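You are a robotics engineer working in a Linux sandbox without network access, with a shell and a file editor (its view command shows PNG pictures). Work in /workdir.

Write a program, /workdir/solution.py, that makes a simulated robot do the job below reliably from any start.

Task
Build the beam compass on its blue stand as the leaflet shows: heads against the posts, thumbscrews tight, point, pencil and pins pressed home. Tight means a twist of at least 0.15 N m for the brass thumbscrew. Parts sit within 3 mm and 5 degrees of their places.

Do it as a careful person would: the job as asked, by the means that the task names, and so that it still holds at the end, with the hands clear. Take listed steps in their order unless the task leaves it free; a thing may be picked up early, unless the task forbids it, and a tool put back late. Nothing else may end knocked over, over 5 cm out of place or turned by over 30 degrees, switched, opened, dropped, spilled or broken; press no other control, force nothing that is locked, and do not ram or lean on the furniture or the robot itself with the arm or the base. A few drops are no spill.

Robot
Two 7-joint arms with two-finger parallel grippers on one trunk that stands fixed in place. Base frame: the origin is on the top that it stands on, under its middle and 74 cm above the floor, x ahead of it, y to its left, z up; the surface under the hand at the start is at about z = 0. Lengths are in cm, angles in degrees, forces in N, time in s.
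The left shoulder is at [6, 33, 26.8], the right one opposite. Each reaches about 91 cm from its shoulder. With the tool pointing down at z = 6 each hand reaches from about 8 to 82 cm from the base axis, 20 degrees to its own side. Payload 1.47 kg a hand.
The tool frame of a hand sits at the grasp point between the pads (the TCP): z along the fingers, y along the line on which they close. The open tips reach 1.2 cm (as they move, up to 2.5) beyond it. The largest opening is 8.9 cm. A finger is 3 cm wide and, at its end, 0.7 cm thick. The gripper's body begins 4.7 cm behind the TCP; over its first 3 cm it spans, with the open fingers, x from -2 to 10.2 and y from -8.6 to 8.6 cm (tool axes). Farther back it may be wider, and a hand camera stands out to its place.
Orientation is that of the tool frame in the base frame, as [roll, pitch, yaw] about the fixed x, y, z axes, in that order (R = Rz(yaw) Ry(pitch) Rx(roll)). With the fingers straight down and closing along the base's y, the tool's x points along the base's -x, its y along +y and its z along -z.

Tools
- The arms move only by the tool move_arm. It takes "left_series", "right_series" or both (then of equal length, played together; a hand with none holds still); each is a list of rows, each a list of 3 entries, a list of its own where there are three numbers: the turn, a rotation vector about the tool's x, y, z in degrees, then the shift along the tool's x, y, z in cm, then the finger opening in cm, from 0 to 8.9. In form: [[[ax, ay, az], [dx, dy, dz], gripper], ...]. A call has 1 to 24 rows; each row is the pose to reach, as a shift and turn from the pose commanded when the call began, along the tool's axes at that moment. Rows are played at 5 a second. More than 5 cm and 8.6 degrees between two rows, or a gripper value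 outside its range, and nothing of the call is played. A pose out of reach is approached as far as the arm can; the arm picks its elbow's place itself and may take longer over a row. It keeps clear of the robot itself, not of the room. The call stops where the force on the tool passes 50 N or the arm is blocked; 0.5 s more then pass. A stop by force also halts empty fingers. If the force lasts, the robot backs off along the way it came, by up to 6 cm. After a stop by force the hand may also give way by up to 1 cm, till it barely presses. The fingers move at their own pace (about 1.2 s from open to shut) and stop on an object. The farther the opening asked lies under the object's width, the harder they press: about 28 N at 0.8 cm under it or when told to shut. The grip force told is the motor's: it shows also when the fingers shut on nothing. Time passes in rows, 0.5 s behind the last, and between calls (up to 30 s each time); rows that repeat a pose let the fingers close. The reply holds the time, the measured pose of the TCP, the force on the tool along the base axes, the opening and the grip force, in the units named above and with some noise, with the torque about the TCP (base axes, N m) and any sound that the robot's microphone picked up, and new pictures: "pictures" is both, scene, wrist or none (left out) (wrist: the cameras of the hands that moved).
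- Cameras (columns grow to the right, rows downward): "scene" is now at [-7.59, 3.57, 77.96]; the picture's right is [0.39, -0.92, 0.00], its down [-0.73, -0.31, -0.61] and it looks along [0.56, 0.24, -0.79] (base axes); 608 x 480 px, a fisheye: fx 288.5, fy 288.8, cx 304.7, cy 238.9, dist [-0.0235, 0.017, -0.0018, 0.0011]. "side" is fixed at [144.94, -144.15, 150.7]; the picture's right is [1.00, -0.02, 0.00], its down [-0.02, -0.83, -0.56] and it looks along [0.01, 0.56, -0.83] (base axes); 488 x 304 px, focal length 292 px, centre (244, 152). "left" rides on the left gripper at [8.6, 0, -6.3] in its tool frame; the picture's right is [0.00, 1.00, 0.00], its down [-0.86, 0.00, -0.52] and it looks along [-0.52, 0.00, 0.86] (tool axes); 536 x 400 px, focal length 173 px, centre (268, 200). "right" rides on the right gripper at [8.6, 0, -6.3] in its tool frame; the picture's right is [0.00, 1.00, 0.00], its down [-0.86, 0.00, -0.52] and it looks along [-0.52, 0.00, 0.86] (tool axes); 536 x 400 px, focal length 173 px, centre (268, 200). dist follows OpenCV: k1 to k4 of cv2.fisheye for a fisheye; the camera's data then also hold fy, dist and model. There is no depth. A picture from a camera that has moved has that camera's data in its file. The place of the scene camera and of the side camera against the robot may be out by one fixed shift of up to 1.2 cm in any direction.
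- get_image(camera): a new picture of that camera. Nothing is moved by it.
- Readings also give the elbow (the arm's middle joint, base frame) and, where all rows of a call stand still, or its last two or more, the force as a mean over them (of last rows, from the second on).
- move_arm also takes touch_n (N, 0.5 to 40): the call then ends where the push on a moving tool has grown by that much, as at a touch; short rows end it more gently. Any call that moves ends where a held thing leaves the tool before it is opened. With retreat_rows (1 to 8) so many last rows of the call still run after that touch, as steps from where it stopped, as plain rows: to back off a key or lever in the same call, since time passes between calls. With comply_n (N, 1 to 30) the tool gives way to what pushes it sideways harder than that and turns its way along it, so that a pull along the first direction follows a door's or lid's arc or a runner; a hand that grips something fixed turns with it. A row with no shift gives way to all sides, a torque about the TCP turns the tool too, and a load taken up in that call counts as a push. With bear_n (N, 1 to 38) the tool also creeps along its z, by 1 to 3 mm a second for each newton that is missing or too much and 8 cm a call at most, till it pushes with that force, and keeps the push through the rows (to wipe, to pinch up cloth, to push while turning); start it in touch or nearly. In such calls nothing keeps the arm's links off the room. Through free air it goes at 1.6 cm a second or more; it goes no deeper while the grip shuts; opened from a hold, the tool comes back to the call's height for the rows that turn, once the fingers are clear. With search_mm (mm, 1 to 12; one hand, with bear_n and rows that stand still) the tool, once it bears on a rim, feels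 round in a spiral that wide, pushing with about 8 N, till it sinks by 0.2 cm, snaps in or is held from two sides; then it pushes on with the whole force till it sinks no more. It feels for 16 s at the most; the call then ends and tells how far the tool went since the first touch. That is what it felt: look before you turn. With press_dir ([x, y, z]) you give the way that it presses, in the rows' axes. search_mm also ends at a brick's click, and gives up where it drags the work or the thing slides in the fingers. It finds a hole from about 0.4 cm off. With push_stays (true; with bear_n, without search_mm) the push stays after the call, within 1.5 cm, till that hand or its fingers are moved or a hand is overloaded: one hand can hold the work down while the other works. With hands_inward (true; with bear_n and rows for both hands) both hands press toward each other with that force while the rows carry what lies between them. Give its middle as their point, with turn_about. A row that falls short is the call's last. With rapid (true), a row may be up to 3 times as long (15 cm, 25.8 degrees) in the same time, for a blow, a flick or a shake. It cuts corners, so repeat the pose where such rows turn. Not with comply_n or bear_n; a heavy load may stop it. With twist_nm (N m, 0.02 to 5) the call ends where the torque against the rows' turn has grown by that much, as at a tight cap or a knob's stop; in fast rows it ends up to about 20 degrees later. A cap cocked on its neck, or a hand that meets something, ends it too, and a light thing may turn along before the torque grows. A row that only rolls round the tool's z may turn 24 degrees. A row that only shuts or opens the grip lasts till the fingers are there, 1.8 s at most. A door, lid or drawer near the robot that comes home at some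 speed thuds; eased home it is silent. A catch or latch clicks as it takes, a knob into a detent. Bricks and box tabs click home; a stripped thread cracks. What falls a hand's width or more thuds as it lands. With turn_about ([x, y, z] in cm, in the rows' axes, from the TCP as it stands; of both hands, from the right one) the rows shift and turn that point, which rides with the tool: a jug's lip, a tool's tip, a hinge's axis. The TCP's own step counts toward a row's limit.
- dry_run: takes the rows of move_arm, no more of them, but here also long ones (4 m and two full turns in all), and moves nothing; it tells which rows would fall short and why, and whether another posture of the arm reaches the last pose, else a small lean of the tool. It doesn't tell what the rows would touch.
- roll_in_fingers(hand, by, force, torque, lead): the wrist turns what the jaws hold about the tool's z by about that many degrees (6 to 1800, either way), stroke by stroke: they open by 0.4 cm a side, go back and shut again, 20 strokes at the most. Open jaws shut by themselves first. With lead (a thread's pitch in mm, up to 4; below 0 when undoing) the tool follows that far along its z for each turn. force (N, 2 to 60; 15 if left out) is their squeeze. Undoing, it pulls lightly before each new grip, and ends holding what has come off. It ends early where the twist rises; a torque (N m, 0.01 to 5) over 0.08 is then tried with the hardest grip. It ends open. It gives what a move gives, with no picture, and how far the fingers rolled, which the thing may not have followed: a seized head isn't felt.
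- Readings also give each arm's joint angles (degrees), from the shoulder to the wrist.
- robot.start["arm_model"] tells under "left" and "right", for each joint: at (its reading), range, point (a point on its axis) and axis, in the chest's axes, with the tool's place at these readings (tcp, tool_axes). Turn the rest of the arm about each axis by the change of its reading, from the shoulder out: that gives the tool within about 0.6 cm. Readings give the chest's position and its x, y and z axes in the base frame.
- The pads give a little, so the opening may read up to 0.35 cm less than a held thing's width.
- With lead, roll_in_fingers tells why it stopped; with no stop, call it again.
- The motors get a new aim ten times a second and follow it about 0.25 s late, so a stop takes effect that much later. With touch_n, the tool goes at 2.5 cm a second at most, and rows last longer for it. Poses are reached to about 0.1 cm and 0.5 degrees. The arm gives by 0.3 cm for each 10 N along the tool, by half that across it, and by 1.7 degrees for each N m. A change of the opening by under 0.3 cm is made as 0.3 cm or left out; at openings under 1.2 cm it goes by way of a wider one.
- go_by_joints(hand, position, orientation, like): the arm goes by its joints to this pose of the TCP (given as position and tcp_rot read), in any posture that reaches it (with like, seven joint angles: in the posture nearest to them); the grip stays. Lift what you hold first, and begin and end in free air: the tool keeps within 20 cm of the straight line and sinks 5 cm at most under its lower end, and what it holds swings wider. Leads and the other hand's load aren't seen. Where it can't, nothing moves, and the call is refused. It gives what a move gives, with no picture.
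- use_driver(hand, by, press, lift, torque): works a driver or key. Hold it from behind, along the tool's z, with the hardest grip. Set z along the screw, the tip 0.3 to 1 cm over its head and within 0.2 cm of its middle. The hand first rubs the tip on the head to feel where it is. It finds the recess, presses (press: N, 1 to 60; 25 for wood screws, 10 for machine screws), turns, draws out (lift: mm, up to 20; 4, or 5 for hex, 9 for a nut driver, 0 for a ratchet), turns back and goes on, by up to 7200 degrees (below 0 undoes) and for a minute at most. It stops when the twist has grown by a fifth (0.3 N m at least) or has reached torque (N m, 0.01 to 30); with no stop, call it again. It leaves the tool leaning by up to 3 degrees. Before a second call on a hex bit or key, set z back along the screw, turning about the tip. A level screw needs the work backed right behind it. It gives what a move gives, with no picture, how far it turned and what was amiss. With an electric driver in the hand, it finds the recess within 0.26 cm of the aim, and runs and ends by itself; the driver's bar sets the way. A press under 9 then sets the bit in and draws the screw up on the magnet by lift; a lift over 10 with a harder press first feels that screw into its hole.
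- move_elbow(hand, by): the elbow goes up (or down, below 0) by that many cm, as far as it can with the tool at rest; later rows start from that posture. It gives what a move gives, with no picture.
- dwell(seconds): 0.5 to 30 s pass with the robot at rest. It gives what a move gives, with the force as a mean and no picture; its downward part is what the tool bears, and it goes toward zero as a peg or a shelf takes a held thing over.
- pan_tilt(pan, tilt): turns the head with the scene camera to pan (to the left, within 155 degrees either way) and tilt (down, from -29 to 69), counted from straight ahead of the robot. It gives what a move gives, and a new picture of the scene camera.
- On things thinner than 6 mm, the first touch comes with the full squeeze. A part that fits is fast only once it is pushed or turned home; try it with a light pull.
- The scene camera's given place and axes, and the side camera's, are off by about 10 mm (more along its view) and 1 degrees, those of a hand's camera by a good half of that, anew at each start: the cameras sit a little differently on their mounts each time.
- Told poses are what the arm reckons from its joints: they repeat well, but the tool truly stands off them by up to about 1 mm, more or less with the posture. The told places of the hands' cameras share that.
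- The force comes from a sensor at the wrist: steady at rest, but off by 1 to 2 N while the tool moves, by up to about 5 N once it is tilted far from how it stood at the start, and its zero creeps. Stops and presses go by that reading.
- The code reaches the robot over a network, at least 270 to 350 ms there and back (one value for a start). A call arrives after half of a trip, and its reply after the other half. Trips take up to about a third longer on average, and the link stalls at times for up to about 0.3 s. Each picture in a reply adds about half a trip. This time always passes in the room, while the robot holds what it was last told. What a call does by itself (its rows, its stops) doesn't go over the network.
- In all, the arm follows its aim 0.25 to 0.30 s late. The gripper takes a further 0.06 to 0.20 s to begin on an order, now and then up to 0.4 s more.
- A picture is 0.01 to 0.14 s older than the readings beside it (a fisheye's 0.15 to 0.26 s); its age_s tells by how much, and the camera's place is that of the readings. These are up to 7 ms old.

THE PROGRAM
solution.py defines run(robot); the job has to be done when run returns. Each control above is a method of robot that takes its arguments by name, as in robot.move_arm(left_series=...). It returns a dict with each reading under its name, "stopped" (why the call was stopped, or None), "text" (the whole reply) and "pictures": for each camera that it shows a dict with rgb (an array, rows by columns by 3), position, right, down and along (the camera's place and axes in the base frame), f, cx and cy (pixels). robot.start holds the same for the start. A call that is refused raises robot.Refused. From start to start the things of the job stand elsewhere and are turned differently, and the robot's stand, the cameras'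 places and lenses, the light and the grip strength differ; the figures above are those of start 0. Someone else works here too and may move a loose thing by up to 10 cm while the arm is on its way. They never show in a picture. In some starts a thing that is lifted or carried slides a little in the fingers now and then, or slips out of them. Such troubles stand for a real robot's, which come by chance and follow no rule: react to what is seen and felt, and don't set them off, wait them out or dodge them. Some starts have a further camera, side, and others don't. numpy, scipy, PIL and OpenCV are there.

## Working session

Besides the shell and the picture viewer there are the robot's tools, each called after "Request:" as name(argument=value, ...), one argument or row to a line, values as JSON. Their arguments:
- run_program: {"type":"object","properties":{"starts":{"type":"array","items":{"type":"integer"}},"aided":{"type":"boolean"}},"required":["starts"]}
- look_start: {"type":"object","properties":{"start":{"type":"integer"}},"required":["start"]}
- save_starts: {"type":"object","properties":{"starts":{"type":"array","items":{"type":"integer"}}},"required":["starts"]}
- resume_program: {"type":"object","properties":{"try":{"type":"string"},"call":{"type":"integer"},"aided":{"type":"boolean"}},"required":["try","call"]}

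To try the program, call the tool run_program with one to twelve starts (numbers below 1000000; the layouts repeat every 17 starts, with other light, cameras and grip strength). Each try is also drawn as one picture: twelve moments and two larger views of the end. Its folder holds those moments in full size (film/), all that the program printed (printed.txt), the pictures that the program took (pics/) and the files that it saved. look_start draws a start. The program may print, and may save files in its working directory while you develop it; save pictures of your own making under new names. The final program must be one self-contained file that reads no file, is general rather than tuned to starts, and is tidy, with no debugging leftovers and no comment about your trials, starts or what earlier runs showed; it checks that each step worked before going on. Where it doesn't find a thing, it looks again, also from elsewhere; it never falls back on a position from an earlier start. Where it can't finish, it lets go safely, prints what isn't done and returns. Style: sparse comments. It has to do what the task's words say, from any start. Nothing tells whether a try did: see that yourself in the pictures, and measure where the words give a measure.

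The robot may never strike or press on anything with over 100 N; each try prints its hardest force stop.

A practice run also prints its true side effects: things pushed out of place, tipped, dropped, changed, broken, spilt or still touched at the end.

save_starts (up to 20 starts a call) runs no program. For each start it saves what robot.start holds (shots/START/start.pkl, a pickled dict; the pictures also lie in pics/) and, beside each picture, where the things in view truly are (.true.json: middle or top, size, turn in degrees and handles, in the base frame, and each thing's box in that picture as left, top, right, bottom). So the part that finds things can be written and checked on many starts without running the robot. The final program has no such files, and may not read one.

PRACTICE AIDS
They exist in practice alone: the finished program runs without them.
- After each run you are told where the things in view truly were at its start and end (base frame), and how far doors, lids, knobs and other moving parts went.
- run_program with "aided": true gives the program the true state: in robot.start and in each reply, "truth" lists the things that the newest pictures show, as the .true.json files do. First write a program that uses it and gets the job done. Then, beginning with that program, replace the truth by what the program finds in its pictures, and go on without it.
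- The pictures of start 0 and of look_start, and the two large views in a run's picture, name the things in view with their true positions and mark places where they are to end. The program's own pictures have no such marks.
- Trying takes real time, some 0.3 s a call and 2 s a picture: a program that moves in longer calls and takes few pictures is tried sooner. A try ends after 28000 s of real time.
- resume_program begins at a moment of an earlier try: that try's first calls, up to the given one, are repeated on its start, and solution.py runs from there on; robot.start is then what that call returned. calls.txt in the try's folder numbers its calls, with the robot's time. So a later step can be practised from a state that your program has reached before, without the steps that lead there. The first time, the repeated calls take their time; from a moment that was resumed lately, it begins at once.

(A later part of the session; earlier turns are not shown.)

```bash
cd /workdir && cat src/d_things.py dev/hook.py dev/build.py
```

```text
# ---------------------------------------------------------------- the things

def pair(colour, low, high):
    return [box(colour, np.multiply(low, (1, side, 1)), np.multiply(high, (1, side, 1))) for side in (-1, 1)]


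def window(half, y, low, high):
    return np.array([(-half, y, low), (half, y, low), (half, y, high), (-half, y, high)])


def head_shape(colour, bore):
    return Shape([box(colour, (-1.39, -1.49, 0), (3.89, 1.49, 3.6))],
                 [('brass', circle(.56, 3.6)), ('hole', circle(.28, 3.6)), ('hole', circle(bore, 3.6, 2.8)), ('hole', circle(bore, 0, 2.8)),
                  *(('hole', window(.65, side * 1.49, .75, 2.65)) for side in (-1, 1))], .25)


# The stand's frame lies on the table under the key, with y along the beam; the board's frame is alike.
STAND = Shape([box('blue', (-4, -15, 1.3), (5, 15, 2.63)), box('wood', (-.49, -.86, 2.63), (.49, .86, 6.92)),
               *pair('wood', (-1.49, 5.5, 2.63), (1.49, 8.95, 6.64)), *pair('wood', (.63, 5.5, 6.64), (1.49, 8.95, 8.01)),
               *pair('wood', (-1.49, 5.5, 6.64), (-.63, 8.95, 8.01)), *pair('wood', (-1.4, 8.95, 2.63), (2.1, 12.6, 5.63)),
               *pair('wood', (3.51, 8.95, 2.63), (4.38, 12.6, 5.6))], step=.4)
LEVELS = (.9, 2.65, 5.63)
HOLDERS = [(-.5, 31, 2.5), (9.5, 31, 1.9), (9.5, 23, 4.3)]
BOARD = Shape([box('pale', (-10.5, -42, 0), (21.5, 42, .9)), *pair('pale', (13.5, 9.7, .9), (16.5, 10.3, 1.8)),
               *(solid for x, y, z in HOLDERS for solid in pair('pale', (x - .88, y - .88, .9), (x + .88, y + .88, z)))], step=.8)
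LEAFLET = Shape([box('paper', (-.3, -21, 0), (0, 21, 29.7))], step=1)
BEAM = Shape([box('pale', (-.6, -15.85, 0), (.6, 15.85, 1.8)),
              *(('pale', window(.6, side * 15.85, 0, 1.8), window(.34, side * 16.2, .25, 1.55)) for side in (-1, 1))],
             [mark for side in (-1, 1) for mark in (('hole', circle(.24, 1.8, 0, side * 14.8)),
                                                    ('hole', place(turn(Z * 90), window(1, side * .6, 0, .4))))], .4)
RED_HEAD, DARK_HEAD = head_shape('red', .39), head_shape('dark', .29)
SCREW = Shape([rod('brass', .27, .04, 2.05), rod('brass', .44, 2.05, 3.15), rod('brass', 1.2, 3.15, 4.17)])
PIN = Shape([rod('black', .25, 0, .87), rod('black', .58, .87, 2), rod('black', .4, 2, 2.18, .58)])
POINT = Shape([rod('steel', .26, 0, .8, .04), rod('steel', .26, .8, 6.25), rod('steel', .58, 6.25, 7.82),
               rod('steel', .45, 7.82, 7.95, .58)])
PENCIL = Shape([rod('wood', .35, 0, 1, .04), rod('pencil', .35, 1, 6.2), rod('brass', .59, 6.2, 6.9), rod('pencil', .54, 6.9, 7.77),
                rod('pencil', .4, 7.77, 7.93, .54)])


class Part:
    """patch: colour, length, breadth and middle of what shows from above.

    scores: the least match that counts as a sighting, and that confirms a known pose.
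    ups: what may point up at rest, the handiest first.
    pinches: middle, closing line and width of each way to hold it, and how far the fingertips go past that middle.
    """

    def __init__(self, name, side, shape, patch, scores, ups, pinches, holder=None):
        self.name, self.side, self.shape, self.ups, self.pinches, self.holder = name, side, shape, ups, pinches, holder
        (self.colour, self.length, self.breadth, self.spot), (self.least, self.faint) = patch, scores
        self.sign, self.round, self.twin = 1 if side == 'left' else -1, len(shape.hulls[0]) > 8, shape in (SCREW, PIN)
        self.pose, self.grip, self.mounted, self.tries = None, None, False, 0

    @property
    def place(self):
        return place(self.pose, self.spot)

    def resting(self, up, yaw, point, floor):
        pose = turn(Z * yaw) @ turn(unit(np.cross(up, Z) + 1e-6 * Y) * angle(up, Z))
        return shift(*point[:2] - place(pose, self.spot)[:2], floor - place(pose, self.shape.corners)[:, 2].min()) @ pose

    def refine(self, pose, shots, reaches=(3, 2, 1.5, 1, 1)):
        if self.shape is BEAM:
            return fit(BEAM, pose, shots, (1, 2, 1, 3, .1, 3), reaches, pose)
        return fit(self.shape, pose, shots, (1.5, 1.5, .3, 2, 2, 20), reaches)

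    def grips(self, mounting):
        """For each way to turn the hand to the part: the width, the tool's poses in the part's frame and their costs."""
        for middle, axis, width, depth in self.pinches[:1] if mounting else self.pinches:
            places = [(x, back) for x in (0, .45, -.45, .9, -.9) for back in (0, .15, .3, .5) if depth - back > .2]
            for lean, y in itertools.product(range(0, 360, 15), [axis] if self.round else [axis, -axis]):
                z = place(turn(axis * lean), X if axis is Z else -Z)
                hand = shift(*middle)
                hand[:3, :3] = np.column_stack([np.cross(y, z), y, z])
                if not mounting or (hand[2, 0] > .99 and self.round) or lean == 0:
                    yield (width, np.array([hand @ shift(x, 0, depth - back - tip(width)) for x, back in places]),
                           np.array([3 * abs(x) + 15 * back / depth + 4 * (hand[1, 0] * self.sign > .5) for x, back in places]))


class Rod(Part):
    """A part that goes into a hole of its base: the hole's mouth, how deep it is set, with what push, and how deep it ends."""

    def belongs(self, base, mouth, entry, push, home):
        self.base, self.mouth, self.entry, self.push, self.home = base, shift(*mouth), entry, push, home
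        return self

    @property
    def hole(self):
        return self.base.pose @ self.mouth


def lying(slope):
    return X * math.cos(math.radians(slope)) + Z * math.sin(math.radians(slope))


def make_parts():
    beam = Part('the beam', 'left', BEAM, ('pale', 32, 1.2, (0, 0, .9)), (.38, .25), [Z, X, -X, -Z],
                [((0, 0, .9), X, 1.2, .6), ((0, 0, .9), Z, 1.8, .3)])
    heads, screws, tips, pins = [], [], [], []
    for side, sign, colour, shape, name, insert, shade, scores in (
            ('right', -1, 'dark', DARK_HEAD, 'point', POINT, 'steel', (.42, .11)),
            ('left', 1, 'red', RED_HEAD, 'pencil', PENCIL, 'pencil', (.3, .2))):
        heads.append(Part(f'the {colour} head', side, shape, (colour, 5, 3.5, (1.25, 0, 1.8)), (.5, .35), [Z, Y, -Y, X, -X, -Z],
                          [((1.25, .4 * sign, 1.8), X, 5.3, 1.35), ((1.25, 0, 1.8), Y, 3, 1.2)]))
        screws.append(Rod(f'the {side} thumbscrew', side, SCREW, ('brass', 2.5, 2.4, (0, 0, 3.5)), (.38, .24), [lying(16), -Z],
                          [((0, 0, 3.65), Y, 2.4, .95)], HOLDERS[0]).belongs(heads[-1], (0, 0, 3.6), .6, 5, 1))
        tips.append(Rod(f'the {name}', side, insert, (shade, 7, .85, (0, 0, 4.5)), scores, [lying(5)],
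                        [((0, 0, 7.1), Y, 1.2, .6)], HOLDERS[2]).belongs(heads[-1], (2.8, 0, 3.6), 6.05, 2, 6.2))
        pins.append(Rod(f'the {side} pin', side, PIN, ('black', 1.8, 1.2, (0, 0, 1.3)), (.47, .2), [X, -Z],
                        [((0, 0, 1.5), Y, 1.2, .44), ((0, 0, 1.2), Z, 2.2, .44)], HOLDERS[1])
                    .belongs(beam, (0, 14.8 * sign, 1.8), .5, 14, .87))
    return [beam, *heads, *screws, *tips, *pins]


class World:
    """What is known of the table, the board, the stand, the leaflet and the parts."""

    def __init__(self):
        self.board = self.stand = self.leaflet = None
        self.parts = make_parts()

    def things(self, but=()):
        things = [(BOARD, self.board), (STAND, self.stand), (LEAFLET, self.leaflet)]
        things += [(part.shape, part.pose) for part in self.parts if part.grip is None and part not in but]
        return [(shape, pose) for shape, pose in things if pose is not None]

    def blocks(self, but=(), floors=True):
        base = np.eye(4)
        wall = 63 if self.board is None else self.board[1, 3] + 68.5
        blocks = [block(base, (-50, -99, -9), (64, 99, 0)), block(base, (-50, wall, 0), (99, 199, 99)),
                  block(base, (-50, -99, 0), (-21, 99, 99)), block(base, (-6, -5, 0), (4, 5, 99))]
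        if self.leaflet is None:
            blocks += [block(shift(27, 0, .9) @ turn(Y * -30), (-.5, -27, 0), (0, 27, 30)), block(base, (25, -50, 0), (61, 50, 9))]
        blocks += [part for shape, pose in self.things(but) for part in shape.blocks(pose)]
        return [(pose, half) for pose, half in blocks if floors or pose[2, 3] > .8]

    def move_stand(self, pose):
        for part in self.parts:
            if part.mounted:
                part.pose = pose @ inverse(self.stand) @ part.pose
        self.stand = pose

    def floor(self, point):
        for (shape, pose), top in (((STAND, self.stand), 2.65), ((BOARD, self.board), .9)):
            local, hull = place(inverse(pose), point)[:2], shape.hulls[0][:, :2]
            if (local > hull.min(0)).all() and (local < hull.max(0)).all():
                return top
        return 0.

    def holder(self, part):
        x, y, _ = part.holder
        return self.board @ shift(x, y if part.side == 'left' else -y, .9)

    def score(self, part, pose, shots):
        """How well the pictures show the part lying loose at this pose."""
        if part.holder and norm(pose[:3, 3] - self.holder(part)[:3, 3]) < .8 and pose[2, 2] > .99:
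            return match(part.shape, pose, shots) * (2 if part.shape is POINT else 1)
        points = place(pose, part.shape.points[::3])
        sunk = np.any([shape.inside(place(inverse(at), points), .2) for shape, at in self.things([part]) if shape is not part.shape], 0)
        share = max(shot.share(part.shape, pose) for shot in shots)
        height = points[:, 2].min() - min(self.floor(point) for point in place(pose, part.shape.corners[::6]))
        return match(part.shape, pose, shots) * ramp(share, -.2, .7) * ramp(sunk.mean(), .2, 0) * ramp(height, -.9, -.4)

    def grounded(self, part, pose):
        """The pose set down on the floor under it, if it nearly is."""
        height = place(pose, part.shape.corners)[:, 2].min() - self.floor(place(pose, part.spot))
        return shift(z=-height) @ pose if abs(height) < .4 else pose

    def guesses(self, part, shots, levels):
        """Groups of poses that the part may have, a group for each place where it seems to be."""
        groups, places = [[self.holder(part)]] if part.holder else [], []
        long, rise = part.shape is BEAM, min(1.8, part.breadth * .6) if part.shape is not BEAM else 1.8
        for shot, level in itertools.product(shots, levels):
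            eye = shot.camera[:3, 3]
            for _, point, yaw in shot.streaks(part.shape, part.colour, part.length, part.breadth, level + rise,
                                              6 if part.colour in ('black', 'steel') else 2):
                if all(norm(point - known) > 1.2 for known in places):
                    places.append(point)
                    floors = level + np.array([0, .45, .9]) if long else [self.floor(point) if level < 1 else level]
                    yaws = [yaw + 90] if long else [yaw, yaw + 180] if part.length > 6 else range(0, 360, 45)
                    groups.append([part.resting(up, yaw, point + (eye - point) * (floor - level) / (eye - point)[2], floor)
                                   for floor in floors for up in part.ups
                                   for yaw in ([0] if part.round and abs(up[2]) > .9 else yaws)])
        return groups

    def sightings(self, part, shots, levels=(.9,), known=()):
        """Poses at which the pictures show the part, with their scores, best first."""
        found = []
        for group in self.guesses(part, shots, levels) + [[pose] for pose in known]:
            point = place(group[0], part.spot)
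            if part.twin and (point[1] - self.board[1, 3]) * part.sign < -8:
                continue
            views = sorted(shots, key=lambda shot: norm(shot.camera[:3, 3] - point) / (.1 + shot.share(part.shape, group[0])))[:2]
            rough = likeliest(part.shape, [part.refine(pose, views, (8, 5, 3, 2)) for pose in group], views)
            pose = likeliest(part.shape, [part.refine(pose, views) for pose in rough[:4]], views)[0]
            found.append((self.score(part, pose, views), pose))
        return sorted(found, key=lambda sighting: -sighting[0])




# ======== dev instrumentation
import pickle as _pickle, time as _time, sys as _sys, traceback as _tb
np.set_printoptions(suppress=True, precision=2, linewidth=220)
_LOG=[]; _T0=_time.time(); _W={}
import builtins as _b
def _p(*a):
    with open('trace.txt','a') as f: _b.print(*a,file=f)
def print(*a):
    _b.print(*a); _p('!!',*a)
def _v6(T):
    w,d=step_to(np.eye(4),T); return np.r_[d,w]
def _state(w):
    return dict(stand=w.stand,board=w.board,leaflet=w.leaflet,parts=[(p.pose,p.grip,p.mounted) for p in w.parts])
def _who():
    return '>'.join(f.name for f in _tb.extract_stack()[:-2] if f.name not in ('run','attempt','<module>','inner','<genexpr>') and not f.name.startswith('_') and 'solution' in f.filename)
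_shot=Hand.shot
def _shot2(self):
    r={}
    class R:
        def get_image(_,camera): r.update(real.get_image(camera=camera)); return r
    real=self.robot; self.robot=R()
    try: s=_shot(self)
    finally: self.robot=real
    s.n=len(_LOG); s.truth=r.get('truth'); r['time']=self.reply['time']
    pic=dict(r['pictures'][self.side]); pic['rgb']=cv2.imencode('.png',pic['rgb'])[1].tobytes()
    e=dict(tag=_who(),side=self.side,pose=self.pose.copy(),width=self.width,pic=pic,truth=r.get('truth'),camera=self.camera.copy(),world=_state(self.world),time=r['time'],joints=self.joints)
    _LOG.append(1)
    with open('shots.pkl','ab') as f: _pickle.dump(e,f)
    _p('   shot',s.n,self.side[0],'t=%.0f'%r['time'],e['tag']); _W['last']=s
    return s
Hand.shot=_shot2
_NAMES={id(BEAM):'beam',id(RED_HEAD):'red',id(DARK_HEAD):'dark',id(SCREW):'thumbscrew',id(PIN):'stop pin',id(POINT):'steel',id(PENCIL):'pencil',id(STAND):'compass stand'}
def _err(shape,pose,shots):
    c=place(pose,shape.centre if shape is not STAND else (.5,0,4.6)); ts=[t for s in shots for t in (s.truth or []) if _NAMES.get(id(shape),'?') in t['name']]
    if not ts: return ''
    t=min(ts[::-1],key=lambda t:norm(c-t['centre'])); return 'err %s tilt %s'%(c-t['centre'],t['tilt'])
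def _say(tag,shape,pose,shots):
    _p('     ',tag,_NAMES.get(id(shape)),_v6(pose),'m=%.2f'%match(shape,pose,shots),[s.n for s in shots],_err(shape,pose,shots))
_fit=fit
def fit(shape,pose,shots,doubt,*a,**k):
    r=_fit(shape,pose,shots,doubt,*a,**k); who=_sys._getframe(1).f_code.co_name
    if who in ('confirm','check_grip','locate','get_bearings','inspect') and shape not in (LEAFLET,):
        _say(who+' d=%s'%(place(r,shape.centre)-place(pose,shape.centre)),shape,r,shots)
        if k.get('camera'): _p('      camera',_v6(inverse(CAMERA)@shots[0].arm.camera))
    return r
_sight=World.sightings
def _sight2(self,part,shots,*a,**k):
    f=_sight(self,part,shots,*a,**k)
    if f: _say('sight '+' '.join('%.2f'%v for v,_ in f[:4]),part.shape,f[0][1],shots)
    else: _p('      sight nothing',part.name)
    return f
World.sightings=_sight2
_plan=Hand.plan
def _plan2(self,part,*a):
    t=_time.time(); r=_plan(self,part,*a)
    _p('   plan',part.name,'%.1fs'%(_time.time()-t),None if r is None else ('pick',_v6(r[0]@r[2])[:3],np.array(euler(r[0]@r[2])),'put z',(r[3]@r[2])[:3,2],'x',(r[3]@r[2])[:3,0],'grip',r[2][:3,3])); return r
Hand.plan=_plan2
_play=Arm.play
def _play2(self,poses,**o):
    st=_play(self,poses,**o)
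    if o or st:
        _p('     ',self.side[0],_sys._getframe(2).f_code.co_name,{k:v for k,v in o.items() if k!='press_dir'},'off',self.pose[:3,3]-poses[-1][:3,3],'at',self.pose[:3,3],'F',self.force,'w',self.width,*(('M',self.reply[self.side+'_moment'],'spin %.0f'%step_to(self.pose,poses[-1])[0][2]) if 'twist_nm' in o else ()),(st or '')[:0 if st and 'as much as' in st and 'twist_nm' not in o else 130],'TOUCH' if st and 'as much as' in st else '',self.reply.get('heard') or '')
    return st
Arm.play=_play2
_read=Arm.read
def _read2(self,reply):
    r=_read(self,reply)
    if 'fingers rolled' in reply: _p('      roll',reply['fingers rolled'],reply['strokes'],reply['stopped'],self.pose[:3,3],np.array(euler(self.pose)))
    if reply.get('heard'): _p('      HEARD',reply['heard'])
    return r
Arm.read=_read2
_init=Job.__init__
def _init2(self,robot):
    class R:
        def __getattr__(_,k): return getattr(robot,k)
        def go_by_joints(_,**k):
            try: return robot.go_by_joints(**k)
            except robot.Refused as e: _p('      REFUSED',k['hand'],self.hands[k['hand']].joints,np.array(k['like']),str(e)[:150]); raise
    _init(self,R())
Job.__init__=_init2
_touch=Arm.touch
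def _touch2(self,*a,**k):
    r=_touch(self,*a,**k); _p('      felt %.2f'%r,_sys._getframe(1).f_code.co_name); return r
Arm.touch=_touch2
_locate=Job.locate
def _locate2(self,shots,part=None):
    r=_locate(self,shots,part); T={t['name']:t['centre'] for s in shots for t in (s.truth or [])}
    if part and part is not self.beam:
        t=[v for k,v in T.items() if _NAMES[id(part.shape)] in k]
        _p('      gap %.2f'%self.gap(part),'true %.2f'%(abs(t[0][1]-T['compass stand'][1])-POST) if t and 'compass stand' in T else '')
    return r
Job.locate=_locate2
_attempt=Job.attempt
def _attempt2(self,step,hand,part):
    _p('== step',step.__name__,part.name if part else hand.side,'t=%.0f'%hand.reply['time'],'cpu %.0f real %.0f'%(_time.process_time(),_time.time()-_T0))
    return _attempt(self,step,hand,part)
Job.attempt=_attempt2
import sys,glob
s=''.join(open(f).read() for f in sorted(glob.glob('/workdir/src/*.py')))
for extra in sys.argv[1:]: s+=open(f'/workdir/dev/{extra}.py').read()
open('/workdir/solution.py','w').write(s.rstrip()+'\n'); compile(s,'solution.py','exec'); print(len(s.splitlines()),'lines')
```

```bash
cd /workdir && python3 dev/build.py hook && cat src/c_sight.py
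```

```text
1488 lines
# ---------------------------------------------------------------- shapes

def circle(radius, z, x=0., y=0.):
    angles = np.arange(24) * math.pi / 12
    return np.column_stack([x + radius * np.cos(angles), y + radius * np.sin(angles), np.full(24, z)])


def rod(colour, radius, low, high, foot=None):
    return colour, circle(foot or radius, low), circle(radius, high)


def box(colour, low, high):
    corners = [(low[0], low[1]), (high[0], low[1]), (high[0], high[1]), (low[0], high[1])]
    return colour, *(np.array([(x, y, z) for x, y in corners], float) for z in (low[2], high[2]))


def facing(rim):
    return unit(np.cross(rim[1] - rim[0], rim[2] - rim[1]))


def behind(planes, eye, points, grow):
    slope = (points - eye) @ planes[:, :3].T + 1e-9
    crossing = (planes[:, 3] + grow - planes[:, :3] @ eye) / slope
    return np.where(slope < 0, crossing, 0).max(1) < np.where(slope > 0, crossing, 1).min(1).clip(None, 1)


class Shape:
    """Convex solids (colour, lower rim, upper rim) and flat marks (colour, rim), with points along their edges."""

    def __init__(self, solids, marks=(), step=.2):
        edges, self.planes = [], []
        for colour, lower, upper in solids:
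            middle = (lower + upper).mean(0) / 2
            faces = np.vstack([unit(np.cross(np.roll(lower, -1, 0) - lower, upper - lower)), facing(lower), facing(upper)])
            anchors = np.vstack([lower, lower[0], upper[0]])
            faces *= np.sign(((anchors - middle) * faces).sum(1))[:, None]
            self.planes.append(np.column_stack([faces, (faces * anchors).sum(1)]))
            for k in range(len(lower)):
                before = (k - 1) % len(lower)
                edges += [(lower[before], lower[k], faces[before], faces[-2], middle, colour),
                          (upper[before], upper[k], faces[before], faces[-1], middle, colour),
                          (lower[k], upper[k], faces[before], faces[k], middle, colour)]
        for colour, rim in marks:
            edges += [(rim[k - 1], rim[k], facing(rim), -facing(rim), rim.mean(0), colour) for k in range(len(rim))]
        counts = np.array([math.ceil(norm(edge[1] - edge[0]) / step) for edge in edges])
        start, end, self.face, self.back, self.middle, self.colour = (np.repeat(column, counts, 0) for column in zip(*edges))
        self.span = (end - start) / np.repeat(counts, counts)[:, None]
        self.points = start + self.span * np.concatenate([np.arange(count) + .5 for count in counts])[:, None]
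        fold = (self.face * self.back).sum(1)
        self.sharp, self.weight = np.abs(fold) < .7, np.where(fold < -.99, 3, 1)
        self.hulls = [np.vstack(solid[1:]) for solid in solids]
        self.corners = np.vstack(self.hulls)
        self.centre = (self.corners.min(0) + self.corners.max(0)) / 2
        self.open = ~self.inside(self.points + unit(self.face + self.back) * .03, .005)

    def blocks(self, pose):
        return [block(pose, hull.min(0), hull.max(0), len(hull) > 8) for hull in self.hulls]

    def balls(self):
        balls = []
        for hull in self.hulls:
            half = np.ptp(hull, axis=0) / 2
            axis = np.eye(3)[half.argmax()] * half
            radius = norm(half - axis)
            balls += [(*hull.mean(0) + axis * share, radius) for share in np.linspace(-.8, .8, int(half.max() / radius) + 2)]
        return np.array(balls)

    def inside(self, points, depth):
        return np.any([(points @ planes[:, :3].T < planes[:, 3] - depth).all(1) for planes in self.planes], 0)

    def outline(self, eye):
        """Indices of the points seen from the eye, and which of them border a solid or a mark."""
        face, back = (((eye - self.points) * normals).sum(1) > 0 for normals in (self.face, self.back))
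        seen = np.flatnonzero(self.open & ((face != back) | (face & self.sharp)))
        for planes in self.planes:
            seen = seen[~behind(planes, eye, self.points[seen], -.02)]
        return seen, (face != back)[seen]


def fingers(width):
    half, end = max(width, 0) / 2, tip(np.clip(width, 0, OPEN))
    rims = [box('', (-1.55, half + near, end - back), (1.55, half + far, 0))[1]
            for near, far, back in ((0, .75, 0), (0, 1.9, 3.9), (.6, 3.2, 5), (2.5, 6, 8.5))]
    return Shape([('', a * (1, side, 1), b * (1, side, 1)) for a, b in zip(rims, rims[1:]) for side in (-1, 1)], step=9)


# ---------------------------------------------------------------- pictures

def ramp(values, none, full):
    return np.clip((values - none) / (full - none), 0, 1)


def sample(image, pixels):
    pixels = pixels.astype(np.float32)
    return cv2.remap(image, pixels[..., 0], pixels[..., 1], cv2.INTER_LINEAR, borderMode=cv2.BORDER_REPLICATE)


# How well a pixel suits a material, from its redness, blueness and lightness against the board's.
COLOURS = {
    'blue': lambda r, b, l: ramp(b - r, .25, .55),
    'wood': lambda r, b, l: ramp(b - r, .45, .1),
    'paper': lambda r, b, l: ramp(b - r, 0, .2),
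    'pale': lambda r, b, l: ramp(l, -1.2, .6) * ramp(b - r, .6, .35) * 2.5,
    'red': lambda r, b, l: ramp(r + b / 2, .15, .3),
    'dark': lambda r, b, l: ramp(r + .7 * b - .04 * l, .05, .13) * ramp(r + b / 2, .33, .23) * ramp(r, -.05, .05) * ramp(l, -.1, -.4),
    'brass': lambda r, b, l: ramp(b + r, -.06, -.3),
    'black': lambda r, b, l: ramp(b - r - l / 3, 0, .6) * ramp(b - r, .55, .4) * ramp(l, -.1, -.5),
    'pencil': lambda r, b, l: ramp(r + b, .08, .3) * ramp(b, .1, .35),
    'steel': lambda r, b, l: ramp(b - r, 0, .25) * ramp(b - r, .6, .45),
    'hole': lambda r, b, l: ramp(l, .5, -3) * 4,
}


class Shot:
    """A picture of a hand's camera, with the things that may block its view."""

    def __init__(self, arm, picture, screens=()):
        self.arm, self.hand, self.f = arm, arm.pose, picture['f']
        self.middle = np.array([picture['cx'], picture['cy']]) - .5
        self.rgb = cv2.GaussianBlur(picture['rgb'].astype(np.float32), (0, 0), .6)
        self.maps, self.screens = {}, []
        for shape, pose in [(fingers(arm.width), self.hand), *screens]:
            for planes, hull in list(zip(shape.planes, shape.hulls))[shape is BOARD:]:
                pixels = self.pixels(place(pose, hull))
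                self.screens.append((shape, inverse(pose), planes, pixels.min(0) - 15, pixels.max(0) + 15))
        red, green, blue = cv2.split(cv2.GaussianBlur(np.log(picture['rgb'].astype(np.float32) + 6), (0, 0), .8))
        tint = np.dstack([red - green, blue - green, green])
        board = np.mgrid[30:59:2, -36:37:2, 1:2].reshape(3, -1).T
        board = board[self.sees(board)]
        if len(board) > 40:
            seen = sample(tint, self.pixels(board)[None])[0]
            warm = seen[seen[:, 0] - seen[:, 1] > np.percentile(seen[:, 0] - seen[:, 1], 75) - .15]
            arm.board = np.append(np.median(warm[:, :2], 0), np.percentile(warm[:, 2], 65))
        self.tint = cv2.split(tint - arm.board.astype(np.float32))

    @property
    def camera(self):
        return self.hand @ self.arm.camera

    def map(self, colour):
        if colour not in self.maps:
            self.maps[colour] = COLOURS[colour](*self.tint).astype(np.float32)
        return self.maps[colour]

    def pixels(self, points):
        local = place(inverse(self.camera), points)
        return local[..., :2] / np.maximum(local[..., 2:], .01) * self.f + self.middle

    def sees(self, points, but=None):
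        pixels, eye = self.pixels(points), self.camera[:3, 3]
        seen = ((pixels > 4) & (pixels < (self.rgb.shape[1] - 5, self.middle[1] + .72 * self.f))).all(1)
        least, most = pixels[seen].min(0, initial=1e9), pixels[seen].max(0, initial=-1e9)
        for shape, back, planes, low, high in self.screens:
            if shape is not but and low[0] < most[0] and low[1] < most[1] and high[0] > least[0] and high[1] > least[1]:
                seen[seen] = ~behind(planes, place(back, eye), place(back, points[seen]), .1)
        return seen

    def share(self, shape, pose):
        return self.sees(place(pose, shape.points[::7]), shape).mean()

    def streaks(self, shape, colour, length, breadth, z, count):
        """The clearest patches of this colour and size at height z on the table: (clearness, place, direction)."""
        cell = .25
        grid = np.stack(np.meshgrid(np.arange(10, 64, cell), np.arange(-62, 62, cell), [z], indexing='ij'), -1)[:, :, 0]
        seen = self.sees(grid[2::4, 2::4].reshape(-1, 3), shape).reshape(len(grid) // 4, -1).repeat(4, 0).repeat(4, 1)
        plan = sample(self.map(colour), np.clip(self.pixels(grid), -1, 1e3))
        disc = cv2.getStructuringElement(cv2.MORPH_ELLIPSE, (int(breadth / cell) * 2 + 1,) * 2)
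        plan = ramp(cv2.morphologyEx(plan, cv2.MORPH_TOPHAT, disc), .05, .3 if colour == 'pale' else .7) * seen
        radius = int(length / cell / 2) + 10
        offsets = np.mgrid[-radius:radius + 1, -radius:radius + 1].transpose(1, 2, 0) * cell
        best, heading = np.zeros(plan.shape), np.zeros(plan.shape)
        for yaw in np.linspace(0, 180, int(2 * length + 2), endpoint=False):
            along, across = np.abs(offsets @ turn(Z * yaw)[:2, :2]).transpose(2, 0, 1)
            body = ramp(along, length / 2 + cell, length / 2) * np.exp(-4.5 * (across / breadth) ** 2)
            beyond = np.maximum(along - length / 2, across - breadth / 2)
            rim = ((beyond > .5) & (beyond < 1.5)) * (1 + 2 * (across < breadth / 2))
            response = cv2.filter2D(plan, -1, body / body.sum() - 1.5 * rim / rim.sum())
            heading[response > best], best = yaw, np.maximum(best, response)
        peaks = (best == cv2.dilate(best, np.ones((13, 13)))) & (best > .1)
        return sorted(zip(best[peaks], grid[peaks], heading[peaks]), key=lambda streak: -streak[0])[:count]

    def edges(self, shape, pose, reach):
        """For each edge point in view: its place, the pixels it moves per cm, the offset, clearness and length of its match."""
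        camera = self.camera
        seen, border = shape.outline(place(inverse(pose), camera[:3, 3]))
        free = self.sees(place(pose, shape.points[seen]), shape)
        seen, border = seen[free], border[free]
        if not len(seen):
            return np.zeros((0, 3)), np.zeros((0, 3)), *np.zeros((3, 0))
        points = place(pose, shape.points[seen])
        pixels = self.pixels(points)
        along = self.pixels(points + shape.span[seen] @ pose[:3, :3].T * .01) - pixels
        out = unit(along[:, ::-1] * (1, -1) * 1e3)
        out *= np.sign(((pixels - self.pixels(place(pose, shape.middle[seen]))) * out).sum(1))[:, None]
        offsets = np.arange(-round(4 * reach) - 5, round(4 * reach) + 5.5) / 2
        grid = pixels[:, None] + offsets[:, None] * out[:, None]
        side = out[:, None, ::-1] * (.7, -.7)
        rgb = (sample(self.rgb, grid + side) + sample(self.rgb, grid - side)) / 2
        slope = norm(rgb[:, 4:-2] - rgb[:, 2:-4])
        contrast = slope / (norm(rgb[:, 6:] + rgb[:, :-6]) / 2 + 30)
        clear = contrast / (contrast + .04) * np.where(border, 1, .4)[:, None]
        for colour in set(shape.colour[seen][border]):
            rows = border & (shape.colour[seen] == colour)
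            suits = sample(self.map(colour), grid[rows])
            clear[rows] *= .25 + .75 * ramp(suits[:, :-6] - suits[:, 6:], 0, .4)
        before, peak, after = slope[:, :-2], slope[:, 1:-1], slope[:, 2:]
        where = offsets[4:-4] + (after - before) / np.maximum(2 * peak - before - after, 1e-3) / 4
        clear = clear[:, 1:-1] * (peak >= before) * (peak > after)
        best = np.arange(len(seen)), (clear * np.exp(-.5 * (where / reach) ** 2)).argmax(1)
        depth = (points - camera[:3, 3]) @ camera[:3, 2]
        rate = np.column_stack([out * self.f, -((pixels - self.middle) * out).sum(1)]) / depth[:, None] @ camera[:3, :3].T
        length = norm(along) * np.where(border, 100, 40) * shape.weight[seen]
        return points, rate, np.where(clear[best] > 0, where[best], 0), clear[best], length


def support(shape, pose, shots):
    """Length of the edges in view that lie on edges of the pictures, and of all in view."""
    offset, clear, length = np.hstack([shot.edges(shape, pose, 1)[2:] for shot in shots])
    return (clear * np.exp(-.5 * (offset / .8) ** 2)) @ length, length.sum()


def match(shape, pose, shots):
    matched, total = support(shape, pose, shots)
    return matched / (total + 10)


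def likeliest(shape, poses, shots):
    return sorted(poses, key=lambda pose: np.dot(support(shape, pose, shots), (-1, .25)))


def fit(shape, pose, shots, doubt, reaches=(4, 3, 2, 1.5, 1, 1), axes=np.eye(4), camera=None):
    """Moves the pose onto the pictures' edges. doubt: how far it may be off along and about the axes (cm, degrees).

    With camera (doubts of the same kind) the camera's seat on the hand is corrected as well.
    """
    frame = shift(*place(pose, shape.centre) - axes[:3, 3]) @ axes
    arm, seat, start = shots[0].arm, shots[0].arm.camera, inverse(frame) @ pose
    stiffness = np.diag(1 / np.array([*doubt, *(camera or ())], float) ** 2)
    change = np.zeros(len(stiffness))
    for reach in reaches:
        rows = []
        for shot in shots:
            points, rate, offset, clear, length = shot.edges(shape, pose, reach)
            frames = [(frame @ shift(*change[:3]), rate)] + [(shot.camera, -rate)] * bool(camera)
            rows.append(np.column_stack([part @ about[:3, :3] for about, push in frames
                                         for part in (push, np.radians(np.cross(points - about[:3, 3], push)))]
                                        + [offset, clear * length]))
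        rows = np.vstack(rows)
        slopes, offset, step = rows[:, :-2], rows[:, -2], np.zeros(len(change))
        for _ in range(4):
            weighted = slopes.T * rows[:, -1] / (1 + ((offset - slopes @ step) / (.45 * reach)) ** 2) ** 2 / reach ** 2
            step = np.linalg.solve(weighted @ slopes + stiffness, weighted @ offset - stiffness @ change)
        change += step
        pose = frame @ shift(*change[:3]) @ turn(change[3:6]) @ start
        if camera:
            arm.camera = seat @ shift(*change[6:9]) @ turn(change[9:])
    return pose
```

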